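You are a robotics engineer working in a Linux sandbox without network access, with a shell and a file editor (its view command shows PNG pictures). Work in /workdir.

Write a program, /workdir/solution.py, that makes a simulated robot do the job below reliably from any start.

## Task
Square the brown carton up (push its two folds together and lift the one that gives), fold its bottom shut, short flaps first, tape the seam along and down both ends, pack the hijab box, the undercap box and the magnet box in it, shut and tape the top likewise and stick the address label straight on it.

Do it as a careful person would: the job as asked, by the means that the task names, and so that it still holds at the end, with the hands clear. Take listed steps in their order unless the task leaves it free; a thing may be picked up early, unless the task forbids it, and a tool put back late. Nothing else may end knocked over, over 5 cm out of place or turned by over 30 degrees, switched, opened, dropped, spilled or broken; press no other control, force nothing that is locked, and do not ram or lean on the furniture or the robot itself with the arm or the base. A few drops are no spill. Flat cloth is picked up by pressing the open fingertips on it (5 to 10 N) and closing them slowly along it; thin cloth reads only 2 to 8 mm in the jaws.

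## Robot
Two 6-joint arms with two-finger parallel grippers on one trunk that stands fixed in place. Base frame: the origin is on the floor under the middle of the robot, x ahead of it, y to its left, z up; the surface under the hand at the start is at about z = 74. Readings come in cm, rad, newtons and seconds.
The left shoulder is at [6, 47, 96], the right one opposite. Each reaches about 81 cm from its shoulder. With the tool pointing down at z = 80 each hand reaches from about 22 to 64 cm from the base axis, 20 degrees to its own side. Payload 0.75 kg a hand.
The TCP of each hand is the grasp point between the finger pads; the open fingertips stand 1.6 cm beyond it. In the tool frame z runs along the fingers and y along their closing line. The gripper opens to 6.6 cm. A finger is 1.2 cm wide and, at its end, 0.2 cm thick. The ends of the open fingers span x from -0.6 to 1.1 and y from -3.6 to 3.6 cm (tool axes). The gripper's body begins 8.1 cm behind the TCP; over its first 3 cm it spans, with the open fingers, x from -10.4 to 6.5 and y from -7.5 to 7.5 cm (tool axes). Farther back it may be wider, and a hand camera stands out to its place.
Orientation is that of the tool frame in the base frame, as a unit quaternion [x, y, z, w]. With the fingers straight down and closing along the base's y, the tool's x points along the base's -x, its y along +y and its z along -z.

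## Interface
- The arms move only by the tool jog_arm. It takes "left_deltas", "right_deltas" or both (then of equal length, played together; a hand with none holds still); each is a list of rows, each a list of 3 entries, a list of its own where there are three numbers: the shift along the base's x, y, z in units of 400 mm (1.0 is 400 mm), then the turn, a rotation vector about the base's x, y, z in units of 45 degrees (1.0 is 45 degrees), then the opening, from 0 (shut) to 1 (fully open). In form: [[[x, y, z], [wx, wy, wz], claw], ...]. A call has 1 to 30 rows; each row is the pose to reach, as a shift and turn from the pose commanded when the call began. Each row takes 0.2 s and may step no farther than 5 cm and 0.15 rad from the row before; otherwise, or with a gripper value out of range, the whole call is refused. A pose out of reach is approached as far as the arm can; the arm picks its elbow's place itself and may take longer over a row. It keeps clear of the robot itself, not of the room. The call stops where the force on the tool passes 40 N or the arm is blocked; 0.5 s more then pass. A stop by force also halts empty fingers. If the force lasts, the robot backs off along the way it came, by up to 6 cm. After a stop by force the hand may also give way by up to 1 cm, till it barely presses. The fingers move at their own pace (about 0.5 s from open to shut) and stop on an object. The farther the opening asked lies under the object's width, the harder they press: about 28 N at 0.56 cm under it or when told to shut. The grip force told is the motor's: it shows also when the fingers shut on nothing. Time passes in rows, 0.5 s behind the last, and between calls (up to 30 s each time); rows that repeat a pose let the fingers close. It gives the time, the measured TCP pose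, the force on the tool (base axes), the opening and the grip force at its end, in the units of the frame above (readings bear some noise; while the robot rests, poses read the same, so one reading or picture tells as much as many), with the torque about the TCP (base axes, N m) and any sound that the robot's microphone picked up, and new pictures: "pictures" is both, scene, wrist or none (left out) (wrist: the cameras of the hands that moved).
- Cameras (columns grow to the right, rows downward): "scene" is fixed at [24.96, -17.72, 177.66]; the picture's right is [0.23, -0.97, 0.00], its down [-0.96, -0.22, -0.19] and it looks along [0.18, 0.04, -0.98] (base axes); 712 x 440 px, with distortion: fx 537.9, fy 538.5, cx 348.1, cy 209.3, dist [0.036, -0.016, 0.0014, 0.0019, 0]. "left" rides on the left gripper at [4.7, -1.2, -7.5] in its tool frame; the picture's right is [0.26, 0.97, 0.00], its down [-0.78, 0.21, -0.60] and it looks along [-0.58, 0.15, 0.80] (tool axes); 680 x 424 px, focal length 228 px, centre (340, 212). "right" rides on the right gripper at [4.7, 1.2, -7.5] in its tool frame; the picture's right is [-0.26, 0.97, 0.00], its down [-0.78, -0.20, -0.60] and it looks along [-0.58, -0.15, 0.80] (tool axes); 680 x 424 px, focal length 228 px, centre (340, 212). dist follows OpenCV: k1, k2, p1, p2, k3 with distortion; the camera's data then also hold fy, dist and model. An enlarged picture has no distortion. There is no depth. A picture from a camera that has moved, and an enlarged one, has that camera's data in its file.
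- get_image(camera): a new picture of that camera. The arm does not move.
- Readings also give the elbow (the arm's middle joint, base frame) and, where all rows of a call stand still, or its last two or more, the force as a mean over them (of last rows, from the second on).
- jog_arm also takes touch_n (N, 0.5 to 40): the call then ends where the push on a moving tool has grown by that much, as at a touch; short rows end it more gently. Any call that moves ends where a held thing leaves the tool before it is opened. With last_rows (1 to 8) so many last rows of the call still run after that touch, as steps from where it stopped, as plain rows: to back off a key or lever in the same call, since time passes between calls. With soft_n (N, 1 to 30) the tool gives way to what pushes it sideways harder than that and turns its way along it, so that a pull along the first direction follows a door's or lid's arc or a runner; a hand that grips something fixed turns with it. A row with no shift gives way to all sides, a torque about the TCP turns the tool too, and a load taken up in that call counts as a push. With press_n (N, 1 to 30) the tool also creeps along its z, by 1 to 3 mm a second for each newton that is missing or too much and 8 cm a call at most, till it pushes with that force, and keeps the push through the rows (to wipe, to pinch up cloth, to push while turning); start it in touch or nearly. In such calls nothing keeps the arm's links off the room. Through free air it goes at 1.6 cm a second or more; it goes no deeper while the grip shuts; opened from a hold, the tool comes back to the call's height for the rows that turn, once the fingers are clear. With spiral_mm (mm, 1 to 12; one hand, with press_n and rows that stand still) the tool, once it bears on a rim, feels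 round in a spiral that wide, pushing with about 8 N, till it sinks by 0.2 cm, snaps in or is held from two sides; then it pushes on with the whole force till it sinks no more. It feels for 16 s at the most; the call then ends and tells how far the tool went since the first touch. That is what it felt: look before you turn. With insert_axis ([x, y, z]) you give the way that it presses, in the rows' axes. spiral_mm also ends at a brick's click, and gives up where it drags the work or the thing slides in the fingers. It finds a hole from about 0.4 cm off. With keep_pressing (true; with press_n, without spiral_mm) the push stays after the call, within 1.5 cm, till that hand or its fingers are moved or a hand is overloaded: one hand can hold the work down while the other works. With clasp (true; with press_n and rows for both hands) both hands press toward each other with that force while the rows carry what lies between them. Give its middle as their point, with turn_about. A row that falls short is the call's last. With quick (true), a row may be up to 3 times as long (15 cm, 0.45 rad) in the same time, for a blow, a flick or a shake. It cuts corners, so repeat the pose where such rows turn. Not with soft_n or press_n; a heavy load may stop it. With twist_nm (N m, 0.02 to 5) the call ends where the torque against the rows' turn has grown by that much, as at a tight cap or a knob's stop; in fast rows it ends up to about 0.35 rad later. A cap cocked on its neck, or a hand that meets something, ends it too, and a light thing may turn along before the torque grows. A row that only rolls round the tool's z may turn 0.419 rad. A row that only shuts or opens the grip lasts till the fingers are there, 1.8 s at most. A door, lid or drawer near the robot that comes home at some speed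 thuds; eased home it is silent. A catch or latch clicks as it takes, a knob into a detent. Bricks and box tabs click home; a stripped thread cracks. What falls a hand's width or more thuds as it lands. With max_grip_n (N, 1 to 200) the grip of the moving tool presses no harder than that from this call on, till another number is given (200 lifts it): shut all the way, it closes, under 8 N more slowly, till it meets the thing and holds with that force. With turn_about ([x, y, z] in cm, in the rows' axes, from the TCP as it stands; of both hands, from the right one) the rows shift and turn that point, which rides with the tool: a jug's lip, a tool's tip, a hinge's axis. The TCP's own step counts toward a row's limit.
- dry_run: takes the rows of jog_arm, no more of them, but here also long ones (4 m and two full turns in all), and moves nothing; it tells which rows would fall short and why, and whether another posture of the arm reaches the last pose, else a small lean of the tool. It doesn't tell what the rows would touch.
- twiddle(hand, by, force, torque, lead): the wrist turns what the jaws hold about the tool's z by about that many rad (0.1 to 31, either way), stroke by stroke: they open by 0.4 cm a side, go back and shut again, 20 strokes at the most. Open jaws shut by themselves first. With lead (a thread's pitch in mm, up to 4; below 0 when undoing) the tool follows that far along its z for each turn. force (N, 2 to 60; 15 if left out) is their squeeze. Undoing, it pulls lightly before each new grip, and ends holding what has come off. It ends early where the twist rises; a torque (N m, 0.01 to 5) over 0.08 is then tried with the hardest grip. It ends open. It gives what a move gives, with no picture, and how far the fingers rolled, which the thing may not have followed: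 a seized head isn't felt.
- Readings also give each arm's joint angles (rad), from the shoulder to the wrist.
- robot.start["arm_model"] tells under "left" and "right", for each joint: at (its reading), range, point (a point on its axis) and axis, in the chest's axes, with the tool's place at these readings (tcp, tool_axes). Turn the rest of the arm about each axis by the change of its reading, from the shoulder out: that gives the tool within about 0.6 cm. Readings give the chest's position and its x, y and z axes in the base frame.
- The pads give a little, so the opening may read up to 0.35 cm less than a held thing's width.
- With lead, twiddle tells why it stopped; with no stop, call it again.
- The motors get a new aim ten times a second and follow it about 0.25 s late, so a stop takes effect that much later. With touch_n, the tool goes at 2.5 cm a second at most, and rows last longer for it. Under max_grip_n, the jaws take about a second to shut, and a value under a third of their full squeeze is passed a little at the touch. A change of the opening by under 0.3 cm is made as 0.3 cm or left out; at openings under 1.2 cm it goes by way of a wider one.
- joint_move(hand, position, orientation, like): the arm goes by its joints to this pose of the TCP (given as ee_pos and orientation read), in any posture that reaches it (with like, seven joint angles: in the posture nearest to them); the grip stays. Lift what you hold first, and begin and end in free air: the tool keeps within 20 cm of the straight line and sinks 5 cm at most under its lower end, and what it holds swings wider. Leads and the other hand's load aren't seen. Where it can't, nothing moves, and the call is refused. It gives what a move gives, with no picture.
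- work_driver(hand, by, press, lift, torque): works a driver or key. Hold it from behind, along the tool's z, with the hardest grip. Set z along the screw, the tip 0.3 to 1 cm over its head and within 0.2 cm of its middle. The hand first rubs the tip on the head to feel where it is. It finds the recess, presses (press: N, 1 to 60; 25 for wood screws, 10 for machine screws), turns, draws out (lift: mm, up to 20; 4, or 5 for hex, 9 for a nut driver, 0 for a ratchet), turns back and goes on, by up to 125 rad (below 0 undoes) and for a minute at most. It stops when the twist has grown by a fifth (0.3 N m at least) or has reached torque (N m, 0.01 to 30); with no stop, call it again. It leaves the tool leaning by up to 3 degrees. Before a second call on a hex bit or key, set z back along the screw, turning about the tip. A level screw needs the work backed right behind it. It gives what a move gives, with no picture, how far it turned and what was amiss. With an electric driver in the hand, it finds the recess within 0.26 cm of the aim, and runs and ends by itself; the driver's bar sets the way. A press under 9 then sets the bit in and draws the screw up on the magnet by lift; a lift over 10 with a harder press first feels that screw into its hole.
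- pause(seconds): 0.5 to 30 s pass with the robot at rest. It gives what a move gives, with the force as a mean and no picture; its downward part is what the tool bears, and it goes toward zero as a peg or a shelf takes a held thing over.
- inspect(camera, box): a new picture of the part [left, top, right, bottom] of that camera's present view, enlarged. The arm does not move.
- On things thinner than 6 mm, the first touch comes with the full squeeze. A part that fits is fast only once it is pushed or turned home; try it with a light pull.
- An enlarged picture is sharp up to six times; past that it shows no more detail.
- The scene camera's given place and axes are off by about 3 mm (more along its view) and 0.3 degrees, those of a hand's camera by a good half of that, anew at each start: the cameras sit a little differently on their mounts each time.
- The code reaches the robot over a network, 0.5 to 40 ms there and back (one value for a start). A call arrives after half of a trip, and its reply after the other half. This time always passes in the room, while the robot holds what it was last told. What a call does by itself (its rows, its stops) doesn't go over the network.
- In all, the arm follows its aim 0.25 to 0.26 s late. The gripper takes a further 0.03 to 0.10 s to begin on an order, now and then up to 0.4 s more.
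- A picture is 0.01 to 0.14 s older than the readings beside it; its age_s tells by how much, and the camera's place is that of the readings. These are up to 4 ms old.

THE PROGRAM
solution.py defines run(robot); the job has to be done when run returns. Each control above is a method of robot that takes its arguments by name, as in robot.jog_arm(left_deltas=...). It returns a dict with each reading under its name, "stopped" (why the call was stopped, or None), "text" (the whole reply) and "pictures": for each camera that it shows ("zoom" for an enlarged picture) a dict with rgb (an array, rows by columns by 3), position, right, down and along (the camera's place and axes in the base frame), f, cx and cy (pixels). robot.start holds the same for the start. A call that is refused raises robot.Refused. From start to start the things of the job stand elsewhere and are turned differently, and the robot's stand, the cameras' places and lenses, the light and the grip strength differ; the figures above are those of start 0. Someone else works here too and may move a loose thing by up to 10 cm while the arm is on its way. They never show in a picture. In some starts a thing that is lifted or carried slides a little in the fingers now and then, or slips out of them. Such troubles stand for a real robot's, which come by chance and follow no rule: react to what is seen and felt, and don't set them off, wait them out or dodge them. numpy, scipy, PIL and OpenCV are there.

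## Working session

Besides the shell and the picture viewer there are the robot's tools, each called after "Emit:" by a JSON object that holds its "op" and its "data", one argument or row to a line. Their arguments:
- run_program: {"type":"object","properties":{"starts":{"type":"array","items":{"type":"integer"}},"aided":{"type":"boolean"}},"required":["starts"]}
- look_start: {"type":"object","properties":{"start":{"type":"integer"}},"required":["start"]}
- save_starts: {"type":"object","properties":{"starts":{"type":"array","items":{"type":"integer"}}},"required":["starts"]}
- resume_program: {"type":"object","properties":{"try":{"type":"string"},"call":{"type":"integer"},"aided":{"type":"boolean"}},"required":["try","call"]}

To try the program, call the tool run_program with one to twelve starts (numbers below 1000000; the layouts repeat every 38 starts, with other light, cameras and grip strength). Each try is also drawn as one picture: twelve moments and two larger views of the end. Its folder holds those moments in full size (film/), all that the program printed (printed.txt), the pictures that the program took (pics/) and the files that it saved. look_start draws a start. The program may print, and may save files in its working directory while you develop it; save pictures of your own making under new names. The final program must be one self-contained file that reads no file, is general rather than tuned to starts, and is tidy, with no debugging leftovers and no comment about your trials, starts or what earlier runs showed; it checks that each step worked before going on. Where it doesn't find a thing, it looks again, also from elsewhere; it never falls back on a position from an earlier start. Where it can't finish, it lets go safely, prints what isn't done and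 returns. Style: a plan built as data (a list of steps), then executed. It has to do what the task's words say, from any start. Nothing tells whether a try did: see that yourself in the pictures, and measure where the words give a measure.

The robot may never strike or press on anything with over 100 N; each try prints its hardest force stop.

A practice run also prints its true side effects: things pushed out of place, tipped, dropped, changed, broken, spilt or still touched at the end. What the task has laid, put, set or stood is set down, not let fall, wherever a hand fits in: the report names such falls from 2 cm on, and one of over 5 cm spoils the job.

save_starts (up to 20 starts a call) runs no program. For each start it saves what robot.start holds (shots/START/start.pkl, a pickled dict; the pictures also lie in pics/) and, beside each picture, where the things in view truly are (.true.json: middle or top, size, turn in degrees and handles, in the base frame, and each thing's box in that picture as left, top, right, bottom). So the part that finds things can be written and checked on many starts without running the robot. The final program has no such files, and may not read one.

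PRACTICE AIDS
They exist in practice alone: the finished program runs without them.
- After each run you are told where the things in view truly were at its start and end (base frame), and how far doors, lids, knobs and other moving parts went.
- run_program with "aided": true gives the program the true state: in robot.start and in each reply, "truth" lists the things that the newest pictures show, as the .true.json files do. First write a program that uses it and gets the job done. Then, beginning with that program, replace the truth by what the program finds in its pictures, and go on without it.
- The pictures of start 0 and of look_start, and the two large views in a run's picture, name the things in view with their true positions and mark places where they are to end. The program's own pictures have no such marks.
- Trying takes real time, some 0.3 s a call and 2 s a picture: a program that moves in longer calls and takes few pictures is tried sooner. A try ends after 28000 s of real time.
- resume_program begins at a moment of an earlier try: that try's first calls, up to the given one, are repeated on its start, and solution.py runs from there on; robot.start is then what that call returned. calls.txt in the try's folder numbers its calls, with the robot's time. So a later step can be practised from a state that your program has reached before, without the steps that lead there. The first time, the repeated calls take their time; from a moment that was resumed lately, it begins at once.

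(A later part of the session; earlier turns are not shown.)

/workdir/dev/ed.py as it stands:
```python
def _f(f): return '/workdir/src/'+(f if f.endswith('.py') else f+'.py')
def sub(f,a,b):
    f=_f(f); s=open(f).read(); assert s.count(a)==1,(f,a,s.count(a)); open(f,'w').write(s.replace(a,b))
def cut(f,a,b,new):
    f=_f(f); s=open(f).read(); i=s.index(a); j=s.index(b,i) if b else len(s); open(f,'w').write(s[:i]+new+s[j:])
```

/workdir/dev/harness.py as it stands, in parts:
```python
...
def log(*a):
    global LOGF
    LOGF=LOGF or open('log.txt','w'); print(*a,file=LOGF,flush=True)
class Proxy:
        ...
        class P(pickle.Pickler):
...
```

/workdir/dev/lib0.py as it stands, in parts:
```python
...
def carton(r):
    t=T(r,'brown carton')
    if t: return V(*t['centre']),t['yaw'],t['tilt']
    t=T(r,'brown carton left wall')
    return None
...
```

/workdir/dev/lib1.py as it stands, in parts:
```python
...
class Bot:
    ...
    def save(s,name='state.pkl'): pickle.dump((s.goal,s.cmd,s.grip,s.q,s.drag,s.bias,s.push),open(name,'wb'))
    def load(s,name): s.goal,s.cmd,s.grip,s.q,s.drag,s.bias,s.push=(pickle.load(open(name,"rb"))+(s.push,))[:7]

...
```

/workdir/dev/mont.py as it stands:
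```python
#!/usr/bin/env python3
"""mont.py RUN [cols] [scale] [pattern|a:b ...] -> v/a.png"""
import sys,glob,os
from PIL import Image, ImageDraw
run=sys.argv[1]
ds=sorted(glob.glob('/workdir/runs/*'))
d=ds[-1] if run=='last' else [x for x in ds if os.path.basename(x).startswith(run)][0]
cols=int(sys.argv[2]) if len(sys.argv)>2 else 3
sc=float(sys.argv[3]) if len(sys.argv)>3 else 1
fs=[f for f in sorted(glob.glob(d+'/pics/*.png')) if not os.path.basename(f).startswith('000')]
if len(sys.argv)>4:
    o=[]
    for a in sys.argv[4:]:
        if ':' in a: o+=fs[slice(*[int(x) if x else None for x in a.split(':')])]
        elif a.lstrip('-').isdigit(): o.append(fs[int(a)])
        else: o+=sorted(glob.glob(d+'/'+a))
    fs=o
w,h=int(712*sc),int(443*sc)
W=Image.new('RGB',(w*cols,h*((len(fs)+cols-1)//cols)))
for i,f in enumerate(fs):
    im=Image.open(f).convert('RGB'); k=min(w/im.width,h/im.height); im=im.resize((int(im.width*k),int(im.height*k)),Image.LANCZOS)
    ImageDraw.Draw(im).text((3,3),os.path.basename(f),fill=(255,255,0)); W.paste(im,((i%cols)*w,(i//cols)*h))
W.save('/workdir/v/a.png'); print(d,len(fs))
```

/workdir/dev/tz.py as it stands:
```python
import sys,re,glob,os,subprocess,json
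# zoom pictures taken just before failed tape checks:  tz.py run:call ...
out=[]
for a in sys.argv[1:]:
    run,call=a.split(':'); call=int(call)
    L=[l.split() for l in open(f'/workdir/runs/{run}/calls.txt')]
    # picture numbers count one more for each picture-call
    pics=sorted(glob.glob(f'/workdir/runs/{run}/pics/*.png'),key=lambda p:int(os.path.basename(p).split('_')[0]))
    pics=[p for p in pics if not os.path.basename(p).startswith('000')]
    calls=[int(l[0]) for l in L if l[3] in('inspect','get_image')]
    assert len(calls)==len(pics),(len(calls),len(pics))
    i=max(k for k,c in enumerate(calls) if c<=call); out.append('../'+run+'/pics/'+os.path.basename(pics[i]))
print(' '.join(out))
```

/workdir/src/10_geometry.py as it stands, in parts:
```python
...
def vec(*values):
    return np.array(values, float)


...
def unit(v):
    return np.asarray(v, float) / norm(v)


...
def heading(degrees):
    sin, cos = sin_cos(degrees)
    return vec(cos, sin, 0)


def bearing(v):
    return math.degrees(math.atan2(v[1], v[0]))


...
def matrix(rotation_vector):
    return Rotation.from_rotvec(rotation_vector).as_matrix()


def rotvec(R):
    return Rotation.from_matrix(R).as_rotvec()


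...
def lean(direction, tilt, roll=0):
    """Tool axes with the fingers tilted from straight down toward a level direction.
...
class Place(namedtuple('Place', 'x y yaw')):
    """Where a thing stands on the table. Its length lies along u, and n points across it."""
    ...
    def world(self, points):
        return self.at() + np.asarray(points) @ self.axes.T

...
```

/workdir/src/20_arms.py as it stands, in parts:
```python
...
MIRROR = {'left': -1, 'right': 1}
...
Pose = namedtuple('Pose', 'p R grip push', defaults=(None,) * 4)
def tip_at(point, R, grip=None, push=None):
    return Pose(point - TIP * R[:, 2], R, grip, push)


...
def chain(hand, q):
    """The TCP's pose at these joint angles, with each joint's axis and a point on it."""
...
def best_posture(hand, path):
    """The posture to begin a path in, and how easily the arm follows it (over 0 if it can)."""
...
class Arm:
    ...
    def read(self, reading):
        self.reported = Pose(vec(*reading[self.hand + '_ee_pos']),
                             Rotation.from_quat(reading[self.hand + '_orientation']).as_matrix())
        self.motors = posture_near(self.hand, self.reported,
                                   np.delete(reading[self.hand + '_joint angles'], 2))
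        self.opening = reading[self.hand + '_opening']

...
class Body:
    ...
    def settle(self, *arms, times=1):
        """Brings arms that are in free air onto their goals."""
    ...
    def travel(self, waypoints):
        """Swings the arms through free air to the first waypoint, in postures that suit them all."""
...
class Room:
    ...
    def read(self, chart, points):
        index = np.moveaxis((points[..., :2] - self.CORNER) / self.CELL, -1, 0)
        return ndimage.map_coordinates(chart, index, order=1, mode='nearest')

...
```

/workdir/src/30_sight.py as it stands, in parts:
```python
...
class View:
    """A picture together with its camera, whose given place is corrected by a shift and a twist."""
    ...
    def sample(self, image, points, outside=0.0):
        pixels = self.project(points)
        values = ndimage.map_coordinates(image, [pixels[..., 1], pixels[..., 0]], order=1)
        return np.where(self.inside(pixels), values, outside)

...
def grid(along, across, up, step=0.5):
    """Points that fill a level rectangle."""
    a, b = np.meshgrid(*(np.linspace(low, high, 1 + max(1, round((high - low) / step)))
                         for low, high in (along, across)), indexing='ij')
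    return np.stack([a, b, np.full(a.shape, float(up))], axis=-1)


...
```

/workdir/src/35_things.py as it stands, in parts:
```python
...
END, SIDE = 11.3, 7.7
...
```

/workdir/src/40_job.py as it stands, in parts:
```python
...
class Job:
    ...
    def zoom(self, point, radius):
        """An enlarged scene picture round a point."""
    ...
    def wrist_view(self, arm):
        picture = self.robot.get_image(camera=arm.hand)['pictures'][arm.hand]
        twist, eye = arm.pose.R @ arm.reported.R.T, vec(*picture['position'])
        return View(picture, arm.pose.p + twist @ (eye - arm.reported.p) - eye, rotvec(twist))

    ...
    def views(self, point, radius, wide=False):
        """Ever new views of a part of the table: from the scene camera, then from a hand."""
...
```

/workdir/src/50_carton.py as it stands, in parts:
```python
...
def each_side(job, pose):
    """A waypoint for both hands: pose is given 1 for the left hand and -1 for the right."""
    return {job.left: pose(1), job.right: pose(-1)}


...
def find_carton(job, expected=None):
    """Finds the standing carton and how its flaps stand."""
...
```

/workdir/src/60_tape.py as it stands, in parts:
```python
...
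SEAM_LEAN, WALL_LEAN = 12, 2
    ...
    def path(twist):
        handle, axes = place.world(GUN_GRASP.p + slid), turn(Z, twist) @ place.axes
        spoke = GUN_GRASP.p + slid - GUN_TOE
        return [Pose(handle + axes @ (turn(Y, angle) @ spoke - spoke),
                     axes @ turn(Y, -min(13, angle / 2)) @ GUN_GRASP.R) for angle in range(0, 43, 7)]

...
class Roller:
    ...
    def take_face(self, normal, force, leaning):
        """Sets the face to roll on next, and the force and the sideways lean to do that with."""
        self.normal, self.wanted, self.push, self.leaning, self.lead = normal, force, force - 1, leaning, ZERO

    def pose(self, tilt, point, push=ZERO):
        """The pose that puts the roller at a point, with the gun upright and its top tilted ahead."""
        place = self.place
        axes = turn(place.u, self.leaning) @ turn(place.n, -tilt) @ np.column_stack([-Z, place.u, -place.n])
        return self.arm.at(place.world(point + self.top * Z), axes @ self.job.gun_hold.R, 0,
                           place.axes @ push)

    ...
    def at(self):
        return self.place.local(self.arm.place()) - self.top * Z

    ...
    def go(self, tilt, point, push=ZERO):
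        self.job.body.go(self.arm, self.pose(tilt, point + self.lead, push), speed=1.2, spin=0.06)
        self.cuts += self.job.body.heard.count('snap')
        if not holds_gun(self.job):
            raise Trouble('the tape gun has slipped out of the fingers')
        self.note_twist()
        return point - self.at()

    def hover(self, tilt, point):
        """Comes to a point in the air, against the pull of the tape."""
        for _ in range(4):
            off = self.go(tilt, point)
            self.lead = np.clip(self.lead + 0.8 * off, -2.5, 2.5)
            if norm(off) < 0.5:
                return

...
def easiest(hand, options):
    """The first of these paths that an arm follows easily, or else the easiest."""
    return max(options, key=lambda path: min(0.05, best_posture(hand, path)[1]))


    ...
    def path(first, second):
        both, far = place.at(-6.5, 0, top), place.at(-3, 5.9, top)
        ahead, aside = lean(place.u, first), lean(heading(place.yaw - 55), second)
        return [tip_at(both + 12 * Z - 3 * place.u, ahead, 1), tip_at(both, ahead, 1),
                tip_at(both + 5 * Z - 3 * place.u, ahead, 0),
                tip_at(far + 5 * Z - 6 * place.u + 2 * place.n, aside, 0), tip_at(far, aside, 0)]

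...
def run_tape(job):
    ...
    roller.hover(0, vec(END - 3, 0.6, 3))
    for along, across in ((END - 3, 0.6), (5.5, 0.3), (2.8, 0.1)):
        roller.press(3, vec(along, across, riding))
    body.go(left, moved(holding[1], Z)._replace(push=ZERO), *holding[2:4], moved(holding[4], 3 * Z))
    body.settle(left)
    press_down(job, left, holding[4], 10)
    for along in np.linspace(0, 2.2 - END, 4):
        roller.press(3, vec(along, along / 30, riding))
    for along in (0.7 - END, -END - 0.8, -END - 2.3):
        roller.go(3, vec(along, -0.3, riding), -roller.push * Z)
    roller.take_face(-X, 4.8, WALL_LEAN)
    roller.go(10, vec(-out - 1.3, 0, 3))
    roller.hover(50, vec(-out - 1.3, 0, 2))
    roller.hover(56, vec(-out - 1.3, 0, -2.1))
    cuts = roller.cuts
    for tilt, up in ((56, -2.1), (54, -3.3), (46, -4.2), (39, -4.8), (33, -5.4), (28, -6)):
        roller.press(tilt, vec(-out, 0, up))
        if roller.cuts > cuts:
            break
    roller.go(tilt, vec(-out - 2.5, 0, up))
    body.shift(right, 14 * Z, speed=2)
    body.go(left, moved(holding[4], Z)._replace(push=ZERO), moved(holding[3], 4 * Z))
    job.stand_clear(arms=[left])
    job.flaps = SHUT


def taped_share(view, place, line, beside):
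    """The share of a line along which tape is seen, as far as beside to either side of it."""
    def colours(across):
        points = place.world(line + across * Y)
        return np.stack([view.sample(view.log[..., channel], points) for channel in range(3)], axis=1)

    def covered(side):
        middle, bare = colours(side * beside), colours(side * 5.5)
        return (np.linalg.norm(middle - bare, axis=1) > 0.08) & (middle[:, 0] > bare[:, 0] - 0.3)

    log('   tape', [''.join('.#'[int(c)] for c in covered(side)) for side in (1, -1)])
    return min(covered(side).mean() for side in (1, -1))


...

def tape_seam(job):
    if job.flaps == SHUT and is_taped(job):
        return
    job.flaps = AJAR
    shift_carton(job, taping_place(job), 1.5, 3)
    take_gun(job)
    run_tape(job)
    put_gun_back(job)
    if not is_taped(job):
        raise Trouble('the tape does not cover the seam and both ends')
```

```bash
cd /workdir; cat src/30_sight.py | sed -n 1,135p; sed -n 1,135p src/40_job.py; cat dev/t44.py dev/wz2.py
```

```text
# --------------------------------------------------------------------------------------------
# Pictures
# --------------------------------------------------------------------------------------------

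# A tint is (log red/green, log blue/green). Pictures are balanced to give wood and card this one.
WOOD_TINT = vec(0.20, -0.29)

# Hue is the bearing of the tint, depth its length, and light the log brightness over the wood's.
# Pale colours burn out to white in a bright picture.
Colour = namedtuple('Colour', 'hue spread depth light pale', defaults=(False,))
WOOD = Colour(-55, 20, (0.17, 0.75), (-1.0, 0.5))
BARE_TABLE = Colour(-55, 17, (0.17, 0.56), (-0.75, 0.45))
PINK = Colour(0, 27, (0.11, 0.70), (-1.2, 1.0), pale=True)
GREEN = Colour(-118, 35, (0.09, 0.70), (-1.0, 0.8))
BLUE = Colour(122, 35, (0.15, 1.00), (-1.0, 0.8))
RED = Colour(-3, 22, (0.33, 2.50), (-0.9, 0.8))
DEEP_RED = Colour(-7, 18, (0.55, 2.50), (-2.4, 0.8))
GREY = Colour(0, 360, (-1.0, 0.19), (-3.0, 0.3))
WHITE = Colour(0, 360, (-1.0, 0.16), (0.27, 2.0))

EDGE_BINS = 16


def between(values, low, high, soft):
    """1 well inside the range, 0 well outside it, and a ramp of that width at its ends."""
    return np.clip(np.minimum(values - low, high - values) / soft + 0.5, 0, 1)


class View:
    """A picture together with its camera, whose given place is corrected by a shift and a twist."""

    def __init__(self, picture, shift=ZERO, twist=ZERO, balance=None):
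        self.eye = vec(*picture['position']) + shift
        self.axes = np.array([picture[axis] for axis in ('right', 'down', 'along')]) @ matrix(twist).T
        self.focal = vec(picture['f'], picture.get('fy') or picture['f'])
        self.centre = vec(picture['cx'], picture['cy'])
        self.lens = picture.get('dist')
        self.rgb = np.asarray(picture['rgb'])
        self.size = vec(*self.rgb.shape[1::-1])
        self.log = np.log(cv2.GaussianBlur(self.rgb.astype(np.float32), (0, 0), 0.8) + 4)
        tint = self.log[..., [0, 2]] - self.log[..., 1:2]
        light = self.log.mean(axis=2)
        self.balance = balance or self._wood(tint, light)
        tint = tint + (WOOD_TINT - self.balance[0]).astype(np.float32)
        self.hue = np.degrees(np.arctan2(tint[..., 1], tint[..., 0]))
        self.depth = np.hypot(tint[..., 0], tint[..., 1])
        self.light = light - self.balance[1]

    @staticmethod
    def _wood(tint, light):
        wood = (np.abs(tint - WOOD_TINT).max(axis=2) < 0.17) & (light > 4.2)
        if wood.mean() < 0.03:
            return WOOD_TINT, 4.9
        return np.median(tint[wood], axis=0), float(np.median(light[wood]))

    def project(self, points):
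        seen = (np.asarray(points) - self.eye) @ self.axes.T
        depth = np.maximum(seen[..., 2], 1e-3)
        x, y = seen[..., 0] / depth, seen[..., 1] / depth
        if self.lens is not None:
            k1, k2, p1, p2, k3 = self.lens
            r2 = np.minimum(x * x + y * y, 1.5)
            gain = 1 + r2 * (k1 + r2 * (k2 + r2 * k3))
            x, y = (x * gain + 2 * p1 * x * y + p2 * (r2 + 2 * x * x),
                    y * gain + 2 * p2 * x * y + p1 * (r2 + 2 * y * y))
        return np.stack([x, y], axis=-1) * self.focal + self.centre

    def scale(self, point):
        """Pixels to the cm at a point."""
        return self.focal[0] / max((point - self.eye) @ self.axes[2], 3.0)

    def inside(self, pixels):
        return ((pixels >= 0) & (pixels <= self.size - 1)).all(axis=-1)

    def sample(self, image, points, outside=0.0):
        pixels = self.project(points)
        values = ndimage.map_coordinates(image, [pixels[..., 1], pixels[..., 0]], order=1)
        return np.where(self.inside(pixels), values, outside)

    def likeness(self, colour):
        """How well each pixel has that colour, from 0 to 1."""
        like = (between(wrap(self.hue - colour.hue), -colour.spread, colour.spread, 10)
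                * between(self.depth, *colour.depth, 0.05)
                * between(self.light, *colour.light, 0.12))
        if colour.pale:
            red, green, blue = np.moveaxis(np.exp(self.log) - 4, 2, 0)
            burnt = between(red, 247, 300, 6) * between(blue - green, -22, 30, 8)
            like = np.maximum(like, burnt)
        return like.astype(np.float32)

    def robot(self):
        """The dark grey pixels, which may be the robot hiding something."""
        return ((self.light < -0.4) & (self.depth < 0.2) | (self.light < -1.3)).astype(np.float32)

    def share(self, colour, points):
        """The share of these points that show that colour, of those that can be seen.

        Also gives the share that can be seen.
        """
        seen = self.sample(self.robot(), points, outside=1.0) < 0.3
        like = self.sample(self.likeness(colour), points) > 0.5
        return (like & seen).sum() / max(seen.sum(), 1), seen.mean()


def seen_on(points, hold, pose):
    """Where points of a held thing are, given the TCP's pose in its axes and in the base frame."""
    return pose.p + (points - hold.p) @ hold.R @ pose.R.T


def best_hold(hold, merit, slides, lifts, swings):
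    """The hold of the most merit, and that merit, for a thing that may have moved between the fingers.

    The search begins on a grid of slides along the thing, lifts, and swings in degrees.
    """
    def changed(numbers):
        along, up, swing = numbers
        return Pose(hold.p + (along, 0, up), turn(Y, 10 * swing) @ hold.R)

    def cost(numbers):
        return -merit(changed(numbers))

    guesses = sorted(np.array(list(itertools.product(slides, lifts, swings))) / (1, 1, 10), key=cost)
    steps = np.vstack([ZERO, np.eye(3)]) * (slides[1] - slides[0]) / 2
    best = min((optimize.minimize(cost, guess, method='Nelder-Mead',
                                  options={'initial_simplex': guess + steps, 'xatol': 0.03, 'fatol': 1})
                for guess in guesses[:5]), key=lambda result: result.fun)
    return changed(best.x), -best.fun


def same_hold(hold, other, slide, swing):
    return norm(hold.p - other.p) < slide and norm(rotvec(hold.R @ other.R.T)) < math.radians(swing)


def grid(along, across, up, step=0.5):
    """Points that fill a level rectangle."""
# --------------------------------------------------------------------------------------------
# Looking around
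# --------------------------------------------------------------------------------------------

WORK_AREA = grid((30, 62), (-58, 32), TABLE + 3, 4).reshape(-1, 3)


def shadow(hand, pose, eye, points):
    """The share of the points that an arm at this pose hides from the eye."""
    _, _, joints = chain(hand, postures(hand, pose)[0])
    parts = [(a + (b - a) * share, 5.5) for a, b in ((joints[1], joints[2]), (joints[2], joints[3]))
             for share in (0.25, 0.5, 0.75, 1)]
    parts += [(pose.p - back * pose.R[:, 2], radius) for back, radius in ((2, 5), (10, 10))]
    rays = (points - eye) / np.linalg.norm(points - eye, axis=1, keepdims=True)
    return np.any([np.linalg.norm(np.cross(rays, centre - eye), axis=1) < radius
                   for centre, radius in parts], axis=0).mean()


def rest_pose(hand, eye, points):
    """A high pose near the shoulder from which the arm hides the least of the points."""
    def pose(swing, out):
        way = heading(MIRROR[hand] * swing)
        return tip_at(SHOULDER[hand] + out * way + 9 * Z, lean(way, 0))

    options = [(swing, 25) for swing in (25, 10, -10, -35, -60, -85, 55, 85)] + [(-40, 45)]
    return pose(*min(options, key=lambda option: shadow(hand, pose(*option), eye, points)
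                     + abs(option[0] - 25) / 5000 + option[1] / 500))


def camera_pose(hand, eye, target, top):
    """The pose that puts a hand's camera at eye, looking at target, its fingers toward top."""
    side = MIRROR[hand]
    right, along = unit((-0.26 * side, 0.97, 0)), unit((-0.58, -0.15 * side, 0.8))
    sight = unit(target - eye)
    across = unit(np.cross(top, sight))
    R = (np.column_stack([across, np.cross(sight, across), sight])
         @ np.array([right, np.cross(along, right), along]))
    R = matrix(rotvec(R))
    return Pose(eye - R @ (4.7, 1.2 * side, -7.5), R)


def fingertip_offset(view, pose):
    """How far the tip of the shut fingers is seen from where the readings put it, or None."""
    tip, (x, _, z) = pose.p + TIP * pose.R[:, 2], pose.R.T
    sight = unit(tip - view.eye)
    ahead = unit(z - (z @ sight) * sight)
    aside = np.cross(sight, ahead)
    patch = grid((-4.5, 3), (-3.5, 3.5), 0, 0.05)
    grey = np.maximum(view.robot(), view.likeness(GREY))
    grey = view.sample(grey, tip + patch[..., :1] * ahead + patch[..., 1:2] * aside) > 0.5
    labels, _ = ndimage.label(ndimage.binary_opening(grey, np.ones((5, 5))))
    finger = patch[np.isin(labels, labels[0][labels[0] > 0])]
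    if not len(finger) or finger[:, 0].max() > 2.5:
        return None
    end = finger[:, 0].max()
    last = finger[finger[:, 0] > end - 1.0]
    if np.ptp(last[:, 1]) > 2.6:
        return None
    return (end + 0.3 - 0.6 * abs(x @ ahead)) * ahead + last[:, 1].mean() * aside


class Job:
    """The robot, and what it knows about the things on the table."""

    def __init__(self, robot):
        self.robot, self.room = robot, Room()
        self.body = Body(robot, self.room)
        self.left, self.right = self.body.arms
        self.camera_error = (ZERO, ZERO)
        self.scene = View(robot.start['pictures']['scene'])
        self.found_in = self.carton_view = None
        self.carton = self.gun = self.label = self.rim = self.flaps = None
        self.squaring = self.standing = self.flipping = self.held = self.gun_hold = self.gun_home = None
        self.boxes = {}

    def look(self):
        self.scene = View(self.robot.get_image(camera='scene')['pictures']['scene'], *self.camera_error)
        return self.scene

    def zoom(self, point, radius):
        """An enlarged scene picture round a point."""
        size = self.scene.size
        half = np.minimum(radius * self.scene.scale(point) * size / size[1], size / 2)
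        middle = np.clip(self.scene.project(point), half, size - half)
        box = np.r_[middle - half, middle + half].round().astype(int).tolist()
        picture = self.robot.inspect(camera='scene', box=box)['pictures']['zoom']
        return View(picture, *self.camera_error, self.scene.balance)

    def wrist_view(self, arm):
        picture = self.robot.get_image(camera=arm.hand)['pictures'][arm.hand]
        twist, eye = arm.pose.R @ arm.reported.R.T, vec(*picture['position'])
        return View(picture, arm.pose.p + twist @ (eye - arm.reported.p) - eye, rotvec(twist))

    def stand_clear(self, points=WORK_AREA, arms=None):
        """Takes the arms out of the scene camera's sight of the points."""
        rests = {arm: rest_pose(arm.hand, self.scene.eye, points) for arm in arms or self.body.arms}
        rests = {arm: pose for arm, pose in rests.items() if norm(pose.p - arm.goal.p) > 0.5}
        if rests:
            self.body.travel([rests])

    def views(self, point, radius, wide=False):
        """Ever new views of a part of the table: from the scene camera, then from a hand."""
        self.stand_clear(point + grid((-radius, radius), (-radius, radius), 0, 3).reshape(-1, 3))
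        if not wide:
            yield self.zoom(point, 1.2 * radius)
        yield self.look()
        arm = self.left if point[1] > -3 else self.right
        for swing in (0, 50, -50):
            way = heading(bearing(point - SHOULDER[arm.hand]) + swing)
            poses = [camera_pose(arm.hand, point - back * way + 27 * Z, point + 6 * way, Z)
                     for back in (6, 12, 18, 24)]
            poses = [pose._replace(grip=1) for pose in poses
                     if best_posture(arm.hand, [pose])[1] > 0
                     and self.room.clearance(outer_points(pose._replace(grip=1))) > 3]
            if poses and not len(arm.extent):
                self.body.reach(arm, poses[0])
                self.body.go(arm, Pose())
                yield self.wrist_view(arm)

    def find(self, name, finder, point, radius, wide=False):
        for view in self.views(point, radius, wide):
            found = finder(view)
            if found:
                self.found_in = view
                return found
        raise Trouble(f'the {name} is not to be seen')


class Calibration:
    """A Kalman filter for the offsets of the arms' joints and the error of the scene camera."""

    JOINTS = {'left': slice(0, 6), 'right': slice(6, 12)}
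    SHIFT, TWIST = slice(12, 15), slice(15, 18)

    def __init__(self):
import sys,glob,os,re,pickle,json,numpy as np,cv2
from PIL import Image
src='\n\n'.join(open(f).read() for f in sorted(glob.glob('/workdir/src/[0-9]*.py'))); log=lambda *a:None; rnd=lambda x:x; exec(src)
data=[]
for d in sorted(glob.glob('/workdir/runs/1[5-9]*_start*')):
    if not os.path.exists(d+'/log.txt') or not os.path.isdir(d+'/views'): continue
    lines=open(d+'/log.txt').read().split('\n'); views=sorted(glob.glob(d+'/views/*_standing.pkl'))
    L=[l.split() for l in open(d+'/calls.txt')]; calls=[int(l[0]) for l in L if l[3] in('inspect','get_image')]
    pics=sorted([p for p in glob.glob(d+'/pics/*.png') if not os.path.basename(p).startswith('000')],key=lambda p:int(os.path.basename(p).split('_')[0]))
    if len(pics)!=len(calls): calls=calls[-len(pics):]
    k=-1
    for l in lines:
        if 'fit_standing_carton' in l: k+=1; last=l
        m=re.match(r" *tape \['([#.]{22})', '([#.]{22})'",l)
        if m and 0<=k<len(views):
            v=pickle.load(open(views[k],'rb')); call=int(os.path.basename(views[k])[:4])
            if call+1 not in calls: continue
            p=pics[calls.index(call+1)]; j=json.load(open(p[:-3]+'json'))
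            pl=re.search(r'\(\[([-\d.]+), ([-\d.]+), ([-\d.]+)\]',last)
            if not pl or 'zoom' not in p: continue
            pic=dict(position=v['eye'],right=v['axes'][0],down=v['axes'][1],along=v['axes'][2],f=j['f'],cx=j['cx'],cy=j['cy'],rgb=np.array(Image.open(p).convert('RGB')))
            data.append(dict(run=os.path.basename(d),pic=pic,balance=v['balance'],place=tuple(map(float,pl.groups())),rim=v['rim'],old=m.groups()))
pickle.dump(data,open('/workdir/dev/tapes.pkl','wb')); print(len(data))
tiles=[]
for i,e in enumerate(data):
    view=View(e['pic'],balance=e['balance']); P=Place(*e['place']); pts=P.world(grid((-12,12),(-7,7),e['rim']+.2,0.15))
    im=np.stack([view.sample(view.rgb[...,c].astype(float),pts) for c in range(3)],-1).transpose(1,0,2)[::-1].astype(np.uint8).copy()
    ok=min(s.count('#') for s in e['old'])/22>0.9
    cv2.putText(im,str(i),(2,12),0,0.45,(0,90,0) if ok else (255,0,0),1); tiles.append(im)
while len(tiles)%10: tiles.append(tiles[0]*0)
Image.fromarray(np.vstack([np.hstack(tiles[i:i+10]) for i in range(0,len(tiles),10)])).save('/workdir/v/a.png')
import sys,glob,os,re,cv2
from PIL import Image
import numpy as np
side=sys.argv[1]; rows=[]
for d in sorted(sum((glob.glob(f'/workdir/runs/{r}') for r in sys.argv[2:]),[])):
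    pics=sorted([p for p in glob.glob(d+'/pics/*.png') if not os.path.basename(p).startswith('000')],key=lambda p:int(os.path.basename(p).split('_')[0]))
    L=[l.split() for l in open(d+'/calls.txt')]; calls=[int(l[0]) for l in L if l[3] in('inspect','get_image')][-len(pics):]
    num=lambda p:int(os.path.basename(p).split('_')[0])
    gos=[l for l in open(d+'/log.txt') if l.startswith('   go ')]
    for i,(a,b) in enumerate(zip(pics,pics[1:])):
        if a.endswith('left.png') and b.endswith('right.png') and num(b)==num(a)+1:
            g=[l for l in gos if calls[i]-60<int(l.split()[1])<calls[i]]
            k=max([n for n,l in enumerate(g) if re.search(r'\] 10 0',l)] or [0])
            s=' '.join((re.search(r'\] (-?\d+) ([\d.]+)',l)[1]+('p' if float(re.search(r'\] (-?\d+) ([\d.]+)',l)[2]) else '')+''.join(w[0].upper() for w in re.findall('rip|snap',l))) for l in g[k-1:])
            im=np.array(Image.open(a if side=='l' else b).convert('RGB'))[20:240,190:450].astype(float); im=(255*(im/255)**0.7).astype(np.uint8)
            cv2.putText(im,str(len(rows)),(2,14),0,0.5,(255,255,0),1); print(len(rows),os.path.basename(d),calls[i],s); rows.append(cv2.resize(im,None,fx=.7,fy=.7,interpolation=cv2.INTER_AREA))
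while len(rows)%9: rows.append(rows[0]*0)
Image.fromarray(np.vstack([np.hstack(rows[i:i+9]) for i in range(0,len(rows),9)])).save('/workdir/v/a.png')
```

```bash
cd /workdir; cat > dev/t46.py <<'E'
import sys,glob,os,re,pickle,json,numpy as np,cv2
from PIL import Image
src='\n\n'.join(open(f).read() for f in sorted(glob.glob('/workdir/src/[0-9]*.py'))); log=lambda *a:None; rnd=lambda x:x; exec(src)
class U(pickle.Unpickler):
    def persistent_load(s,n): return globals().get(n) or type(n,(),{})
data=[]
for d in sorted(glob.glob('/workdir/runs/1[6-9]*_start*')+glob.glob('/workdir/runs/[2-9]??_start*')):
    if not os.path.exists(d+'/log.txt') or not os.path.isdir(d+'/views'): continue
    st=sorted(glob.glob(d+'/state_s*.pkl'))
    try: job=U(open(st[-1],'rb')).load()[1]
    except Exception as e: print(d,e); continue
    lines=[l for l in open(d+'/log.txt') if 'fit_standing_carton' in l]; views=sorted(glob.glob(d+'/views/*_standing.pkl'))
    L=[l.split() for l in open(d+'/calls.txt')]; calls=[int(l[0]) for l in L if l[3] in('inspect','get_image')]
    pics=sorted([p for p in glob.glob(d+'/pics/*.png') if not os.path.basename(p).startswith('000')],key=lambda p:int(os.path.basename(p).split('_')[0]))
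    calls=calls[-len(pics):]; num=lambda p:int(os.path.basename(p).split('_')[0])
    for i,(a,b) in enumerate(zip(pics,pics[1:])):
        if not(a.endswith('left.png') and b.endswith('right.png') and num(b)==num(a)+1 and pics[i-1].endswith('zoom.png')): continue
        ks=[k for k,v in enumerate(views) if calls[i]-12<int(os.path.basename(v)[:4])<calls[i]]
        if not ks: continue
        v=pickle.load(open(views[ks[-1]],'rb'))
        try: pl=[re.search(r'\(\[([-\d.]+), ([-\d.]+), ([-\d.]+)\]',l) for l in lines][ks[-1]]
        except IndexError: continue
        if not pl: continue
        for hand,p in(('left',a),('right',b)):
            j=json.load(open(p[:-3]+'json')); side=MIRROR[hand]; arm=getattr(job,hand)
            r,al=unit((-0.26*side,0.97,0)),unit((-0.58,-0.15*side,0.8))
            R=matrix(rotvec(np.array([j[k] for k in('right','down','along')]).T@np.array([r,np.cross(al,r),al])))
            eye=vec(*j['position']); rep=Pose(eye-R@(4.7,1.2*side,-7.5),R); pose=chain(hand,best_posture(hand,[rep])[0]+arm.offsets)[0]; tw=pose.R@rep.R.T
            j['rgb']=np.array(Image.open(p).convert('RGB'))
            data.append(dict(run=os.path.basename(d),call=calls[i],hand=hand,pic=j,shift=pose.p+tw@(eye-rep.p)-eye,twist=rotvec(tw),place=tuple(map(float,pl.groups())),rim=v['rim']))
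pickle.dump(data,open('/workdir/dev/ends.pkl','wb')); print(len(data))
E
python dev/t46.py; cat > dev/t47.py <<'E'
import sys,glob,pickle,numpy as np,cv2
from PIL import Image
src='\n\n'.join(open(f).read() for f in sorted(glob.glob('/workdir/src/[0-9]*.py'))); log=lambda *a:None; rnd=lambda x:x; exec(src)
data=pickle.load(open('/workdir/dev/ends.pkl','rb')); tiles=[]
for i,e in enumerate(data):
    view=View(e['pic'],e['shift'],e['twist']); P=Place(*e['place']); sg=-1 if e['hand']=='left' else 1
    g=grid((-5,7),(-6.5,6.5),0,0.125); s,a=g[...,0],g[...,1]
    pts=P.world(np.stack([sg*(END+np.minimum(s,0)),a,e['rim']+.2-np.maximum(s,0)],-1))
    im=np.stack([view.sample(view.rgb[...,c].astype(float),pts) for c in range(3)],-1); im=(255*(im/255)**0.7).astype(np.uint8).copy()
    cv2.putText(im,str(i),(2,12),0,0.45,(0,0,255),1); im[40,:6]=im[64,:6]=(255,0,0); tiles.append(im)
while len(tiles)%16: tiles.append(tiles[0]*0)
Image.fromarray(np.vstack([np.hstack(tiles[i:i+16]) for i in range(0,len(tiles),16)])).save('/workdir/v/a.png')
E
python dev/t47.py
```

```text
/workdir/runs/160_start5 list index out of range
/workdir/runs/161_start5 list index out of range
/workdir/runs/162_start5 list index out of range
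/workdir/runs/164_start25 list index out of range
/workdir/runs/165_start25 list index out of range
/workdir/runs/166_start25 list index out of range
/workdir/runs/167_start37 list index out of range
/workdir/runs/168_start37 list index out of range
/workdir/runs/169_start37 list index out of range
42
```

View /workdir/v/a.png

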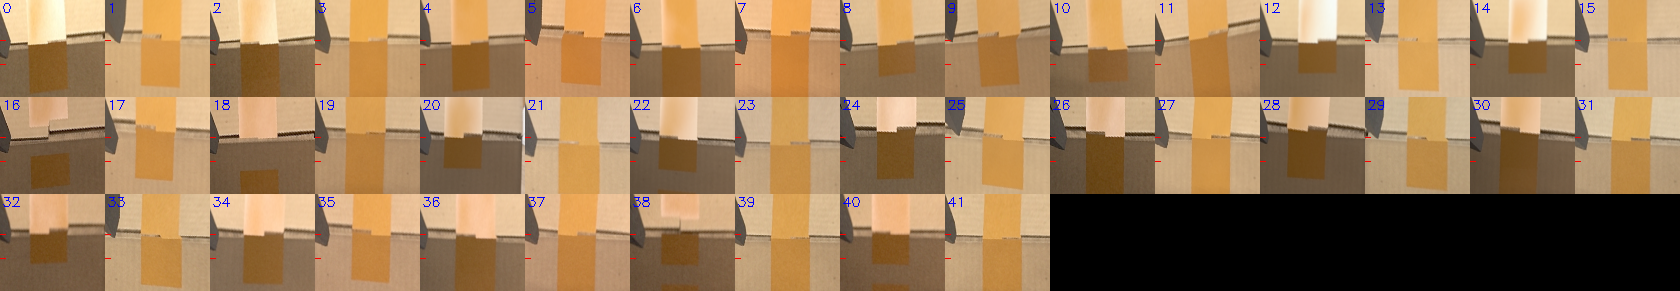

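```bash
cd /workdir; grep -n -B1 -A22 "GUN_MIDDLE" src/35_things.py | sed -n 1,70p; ls runs/180*/film; grep -h -A14 '"red tape gun"' runs/180*/pics/*.true.json 2>/dev/null | head -5; ls runs/180*/pics | sed -n 40,60p
```

```text
27-# The tape gun lies on its side, its length along u.
28:GUN_MIDDLE = 2.9
29-GUN_ROLL = vec(3.9, 0.7, 0)
30:GUN_ROLLER = vec(14.2, -5.0, GUN_MIDDLE)
31-
32-
33-def flat_carton():
34-    folds = (-LENGTH / 2, WIDTH - LENGTH / 2, LENGTH / 2 + WIDTH)
35-    return [slab(along, across, 0.9 + 0.2 * (along[0] > 0))
36-            for along in zip(folds, folds[1:]) for across in BANDS]
37-
38-
39-def lying_carton(angle):
40-    """The carton on a long wall, with its short walls raised by that angle."""
41-    sin, cos = sin_cos(angle)
42-    side = (WIDTH + 0.2) * vec(cos, 0, sin)
43-    left, right = vec(0.1 - END, 0, 0.2), vec(END - 0.1, 0, 0.2)
44-    folds = (left, right, right + side, left + side, left)
45-    return [plate(a + low * Y, b + low * Y, (high - low) * Y)
46-            for a, b in zip(folds, folds[1:]) for low, high in BANDS]
47-
48-
49-def standing_carton(rim, flaps):
50-    sin, cos = sin_cos(flaps.shear)
51-    hinges = slab((-END, END), (-SIDE, SIDE), rim) @ np.array([X, vec(sin, cos, 0), Z])
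52-    faces = sides(hinges, HEIGHT)
--
66-    """The outline of the gun's red parts, the handle and the hub."""
67:    handle = slab((-15.3, -2.3), (-2.9, -0.7), GUN_MIDDLE + 0.9)
68:    return [handle, ring(GUN_ROLL + (GUN_MIDDLE + 2.6) * Z, 3.6)]
69-
70-
71-def label_face(up):
72-    length, width = LABEL_SIZE
73-    return [slab((-length / 2, length / 2), (-width / 2, width / 2), up)]
74-
75-
76-def blobs(view, colour, up, area, region=((20, 78), (-72, 55))):
77-    """The places of the largest patches of a colour at a height, of about that area or less."""
78-    points = grid(*region, TABLE + up)
79-    mask = ndimage.binary_closing(view.sample(view.likeness(colour), points) > 0.5, iterations=2)
80-    labels, count = ndimage.label(ndimage.binary_opening(mask, iterations=2))
81-    patches = [points[labels == index + 1][:, :2] for index in range(count)]
82-    patches = [p for p in patches if 0.25 * area < len(p) / 4 < 3.2 * area]
83-    return [Place(*p.mean(axis=0), bearing(np.linalg.eigh(np.cov(p.T))[1][:, 1]))
84-            for p in sorted(patches, key=len, reverse=True)[:4]]
85-
86-
87-def box_top(box, foot=0.0):
88-    length, width, height = box.size
89-    return grid((0.4 - length / 2, length / 2 - 0.4), (0.4 - width / 2, width / 2 - 0.4),
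90-                foot + height, 0.3)
--
155-    fits = [edges.fit(lying_gun(), patch, 11, 180)
156:            for patch in blobs(view, RED, 2 * GUN_MIDDLE, 40, ((22, 72), (-78, 5)))]
157-    place, score = max(fits, key=lambda fit: fit[1], default=(None, 0))
158-    return place._replace(yaw=wrap(place.yaw)) if score > 0.5 else None
159-
160-
161-def spot_label(view):
162-    """The label on its dark feeder. u points from the label's free end into the feeder."""
163-    fits = []
164-    for guess in blobs(view, WHITE, FEEDER_HEIGHT, np.prod(LABEL_SIZE), ((42, 80), (-5, 45))):
165-        place, score = Edges(view, WHITE).fit(label_face(FEEDER_HEIGHT), guess, 3, 90)
166-        for end in place.both_ways():
167-            rim = np.vstack([grid((-2, 8), across, FEEDER_HEIGHT).reshape(-1, 3)
168-                             for across in ((-5.6, -4.6), (4.6, 5.6))])
169-            dark = (view.sample(view.likeness(GREY), end.world(rim)) > 0.5).mean()
170-            if score > 0.5 and dark > 0.6 and abs(end.yaw) < 90:
171-                fits.append((score * dark, end))
00_1304s.png
01_1359s.png
02_1375s.png
03_1379s.png
04_1383s.png
05_1387s.png
06_1397s.png
07_1400s.png
08_1405s.png
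09_1409s.png
10_1412s.png
11_1452s.png
853_scene.png
855_scene.json
855_scene.png
857_scene.json
857_scene.png
863_scene.json
863_scene.png
865_scene.json
865_scene.png
867_scene.json
867_scene.png
869_scene.json
869_scene.png
871_scene.json
871_scene.png
873_scene.json
873_scene.png
875_scene.json
875_scene.png
877_scene.json
877_scene.png
```

```bash
cd /workdir; python dev/tz.py 180_start7:833 180_start7:835 180_start7:829; python dev/mont.py 180_start7 3 0.8 film/07_1400s.png film/08_1405s.png film/09_1409s.png
```

```text
/workdir/runs/180_start7 3Traceback (most recent call last):
  File "/workdir/dev/tz.py", line 11, in <module>
    assert len(calls)==len(pics),(len(calls),len(pics))
           ^^^^^^^^^^^^^^^^^^^^^
AssertionError: (199, 44)
```

View /workdir/v/a.png

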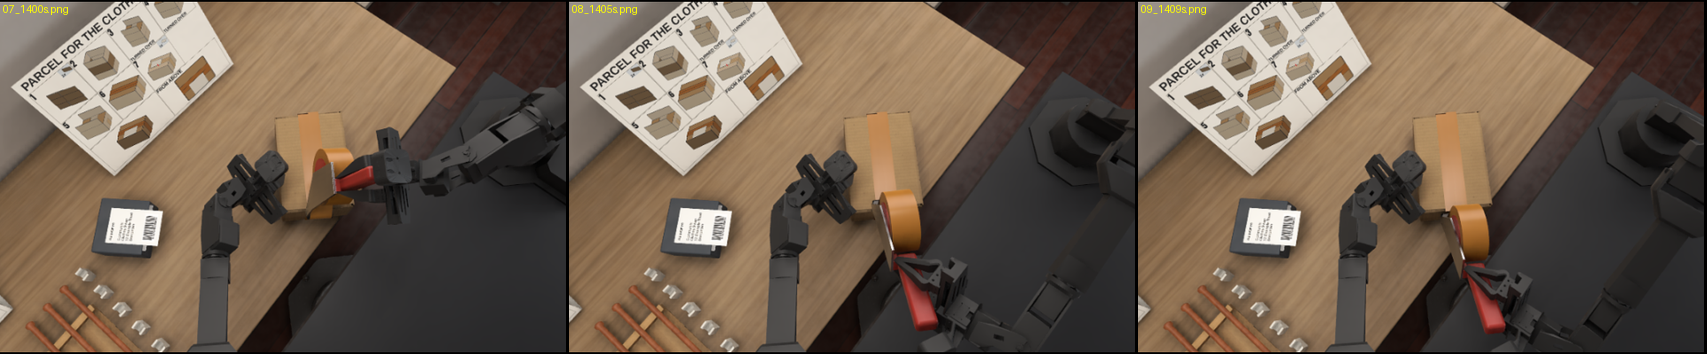

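```bash
cd /workdir/dev; python - <<'E'
from ed import *
sub('60_tape',"""    for along in (0.7 - END, -END - 0.8, -END - 2.3):
        roller.go(3, vec(along, -0.3, riding), -roller.push * Z)
    roller.take_face(-X, 4.8, WALL_LEAN)
    roller.go(10, vec(-out - 1.3, 0, 3))
    roller.hover(50, vec(-out - 1.3, 0, 2))
    roller.hover(56, vec(-out - 1.3, 0, -2.1))
    cuts = roller.cuts
    for tilt, up in ((56, -2.1), (54, -3.3), (46, -4.2), (39, -4.8), (33, -5.4), (28, -6)):
""","""    for along in np.arange(1 - END, -3 - END, -1.2):
        if roller.go(3, vec(along, -0.3, riding), -roller.push * Z)[2] > 0.45:
            break
    roller.take_face(-X, 4.8, WALL_LEAN)
    roller.go(10, vec(-out - 1.5, 0, 3))
    roller.hover(50, vec(-out - 1.5, 0, 2))
    roller.hover(56, vec(-out - 1.5, 0, -1.8))
    cuts = roller.cuts
    for tilt, up in ((56, -1.8), (55, -3.6), (53, -5.2), (46, -5.7), (39, -6), (33, -6.3), (28, -6.5)):
""")
cut('60_tape','def taped_share','def tape_seam','''def tape_along(view, place, line):
    """For each point of a line on the carton, whether it is more orange than the card to both sides
    of it, and whether it is that or glossy."""
    def colours(across):
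        points = place.world(line + across * Y)
        return np.stack([view.sample(view.log[..., channel], points) for channel in range(3)], axis=1)

    red, green, blue = np.moveaxis([colours(0) - colours(side * 4.8) for side in (1, -1)], -1, 0)
    orange = (red - blue > 0.14) & (red > -0.3)
    glossy = (red > -0.03) & (np.abs([red, green, blue]).max(axis=0) > 0.06)
    return orange.all(axis=0), (orange | glossy).all(axis=0)


def tape_round_end(view, place, rim, side):
    """Tells whether tape runs unbroken from the top round an end's edge and down its wall."""
    edge = vec(side * END, 0, rim + 0.2)
    top = tape_along(view, place, np.linspace(edge - 4 * side * X, edge, 20))[1]
    wall = tape_along(view, place, np.linspace(edge - 0.7 * Z, edge - 3 * Z, 12))[0]
    log('   tape end', ''.join('.#'[int(c)] for c in top), ''.join('.#'[int(c)] for c in wall))
    return top.mean() > 0.8 and wall.mean() > 0.7


def tape_down_ends(job):
    """Looks at both ends with the hands' cameras. Tells whether tape runs down them."""
    place = job.carton

    def looking(side):
        ways = [heading(bearing(side * place.u) + swing) for swing in (0, 20, -20, 40, -40)]
        return easiest('left' if side > 0 else 'right', [
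            [tip_at(place.at(-side * END, 0, job.rim + 5) - 7 * way, lean(way, 30), 1)] for way in ways])[0]

    job.body.travel([each_side(job, looking)])
    job.body.settle(job.left, job.right)
    return all(tape_round_end(job.wrist_view(arm), place, job.rim, MIRROR[arm.hand]) for arm in job.body.arms)


def tape_on_seam(view, place, rim):
    seam = np.linspace((2.5 - END, 0, rim + 0.2), (END - 2.5, 0, rim + 0.2), 36)
    return min(tape_along(view, place, seam + across * Y)[1].mean() for across in (-0.7, 0.7)) > 0.9


def is_taped(job):
    find_carton(job)
    return tape_on_seam(job.zoom(job.carton.at(up=job.rim), 15), job.carton, job.rim) and tape_down_ends(job)


''')
E
cd ..; cat > dev/t48.py <<'E'
import sys,glob,pickle,numpy as np,cv2
from PIL import Image
src='\n\n'.join(open(f).read() for f in sorted(glob.glob('/workdir/src/[0-9]*.py'))); L=[]; log=lambda *a:L.append(a); rnd=lambda x:x; exec(src)
for i,e in enumerate(pickle.load(open('/workdir/dev/ends.pkl','rb'))):
    r=tape_round_end(View(e['pic'],e['shift'],e['twist']),Place(*e['place']),e['rim'],MIRROR[e['hand']])
    if '.' in L[-1][1]+L[-1][2] or not r: print(i,r,*L[-1][1:])
bad={4,5,11,12,*range(28,35),41,42,*range(55,59),61,62,65,66,*range(68,72),73,74,76}
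for i,e in enumerate(pickle.load(open('/workdir/dev/tapes.pkl','rb'))):
    v=View(e['pic'],balance=e['balance']); P=Place(*e['place']); r=tape_on_seam(v,P,e['rim'])
    seam = np.linspace((2.5 - END, 0, e['rim'] + 0.2), (END - 2.5, 0, e['rim'] + 0.2), 36)
    s=[''.join('.#'[int(c)] for c in tape_along(v,P,seam+a*Y)[1]) for a in(-.7,.7)]
    if r==(i in bad) or (r and '.' in ''.join(s)): print(i,r,i in bad,*s)
E
python dev/t48.py
```

```text
0 True ###################. #.##########
2 False ...........######### ..##########
4 True #################### .###########
10 True #################### #.#..#######
16 False #########.....#..... .......#####
18 False #################### ............
20 True ###################. ############
22 True #################### .###########
26 True ###################. ############
28 False ################.... ############
30 True ###################. ############
32 True ##################.. ############
34 True .############.###### ############
36 True #################### .###########
38 False ###########.......#. ############
45 False False ################################.... ###############################.....
46 False False ##############################...... ###############################.....
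47 False False ##############################...... ##############################......
48 False False ##############################...... ##############################......
49 False False #############################....... #############################.......
50 False False #############################....... #############################.......
51 False False ###########################......... ############################........
```

```bash
cd /workdir; cat > dev/t49.py <<'E'
import sys,glob,pickle,numpy as np,cv2
from PIL import Image
src='\n\n'.join(open(f).read() for f in sorted(glob.glob('/workdir/src/[0-9]*.py'))); L=[]; log=lambda *a:L.append(a); rnd=lambda x:x; exec(src)
D=pickle.load(open('/workdir/dev/tapes.pkl','rb')); E_=pickle.load(open('/workdir/dev/ends.pkl','rb'))
def cols(v,P,pts): return np.stack([v.sample(np.exp(v.log[...,c])-4,P.world(pts)) for c in range(3)],-1).round().astype(int).tolist()
for i in(45,51):
    e=D[i]; v=View(e['pic'],balance=e['balance']); P=Place(*e['place'])
    for a in (-4.8,-.7,.7,4.8): print(i,a,cols(v,P,np.array([(u,a,e['rim']+.2) for u in(0,3,5,7,9)])))
for i in(2,28):
    e=E_[i]; v=View(e['pic'],e['shift'],e['twist']); P=Place(*e['place'])
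    for a in (-4.8,0,4.8): print(i,a,cols(v,P,np.array([(-END+s,a,e['rim']+.2) for s in(4,3,2,1,.5,0)])))
ims=[cv2.resize(D[i]['pic']['rgb'],(570,352)) for i in(45,51,28)]
Image.fromarray(np.hstack(ims)).save('/workdir/v/a.png')
E
python dev/t49.py
```

```text
45 -4.8 [[248, 201, 146], [252, 204, 149], [253, 204, 149], [253, 206, 149], [255, 209, 153]]
45 -0.7 [[255, 240, 198], [254, 231, 184], [255, 224, 172], [254, 215, 158], [254, 210, 149]]
45 0.7 [[255, 242, 200], [255, 234, 185], [255, 225, 172], [255, 215, 158], [254, 209, 149]]
45 4.8 [[245, 195, 140], [241, 193, 138], [252, 204, 147], [253, 205, 149], [254, 206, 151]]
51 -4.8 [[248, 201, 146], [253, 205, 149], [254, 208, 151], [254, 207, 151], [255, 210, 153]]
51 -0.7 [[254, 235, 190], [255, 224, 172], [255, 215, 158], [254, 211, 152], [255, 211, 148]]
51 0.7 [[255, 236, 190], [255, 224, 171], [255, 216, 159], [255, 213, 152], [255, 211, 149]]
51 4.8 [[245, 196, 141], [245, 197, 142], [254, 207, 149], [253, 205, 149], [255, 210, 153]]
2 -4.8 [[233, 189, 130], [231, 186, 129], [231, 187, 129], [228, 185, 127], [233, 190, 132], [201, 166, 122]]
2 0 [[254, 200, 136], [252, 203, 142], [253, 208, 148], [253, 211, 154], [254, 215, 158], [252, 214, 156]]
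2 4.8 [[243, 202, 142], [239, 199, 139], [243, 202, 143], [241, 201, 141], [205, 175, 127], [107, 82, 52]]
28 -4.8 [[182, 149, 110], [182, 150, 111], [120, 97, 72], [103, 84, 65], [67, 51, 35], [67, 51, 34]]
28 0 [[212, 158, 110], [212, 159, 110], [212, 159, 112], [80, 54, 30], [76, 43, 12], [76, 43, 12]]
28 4.8 [[185, 153, 114], [184, 151, 113], [184, 152, 114], [68, 51, 34], [121, 99, 77], [104, 84, 64]]
```

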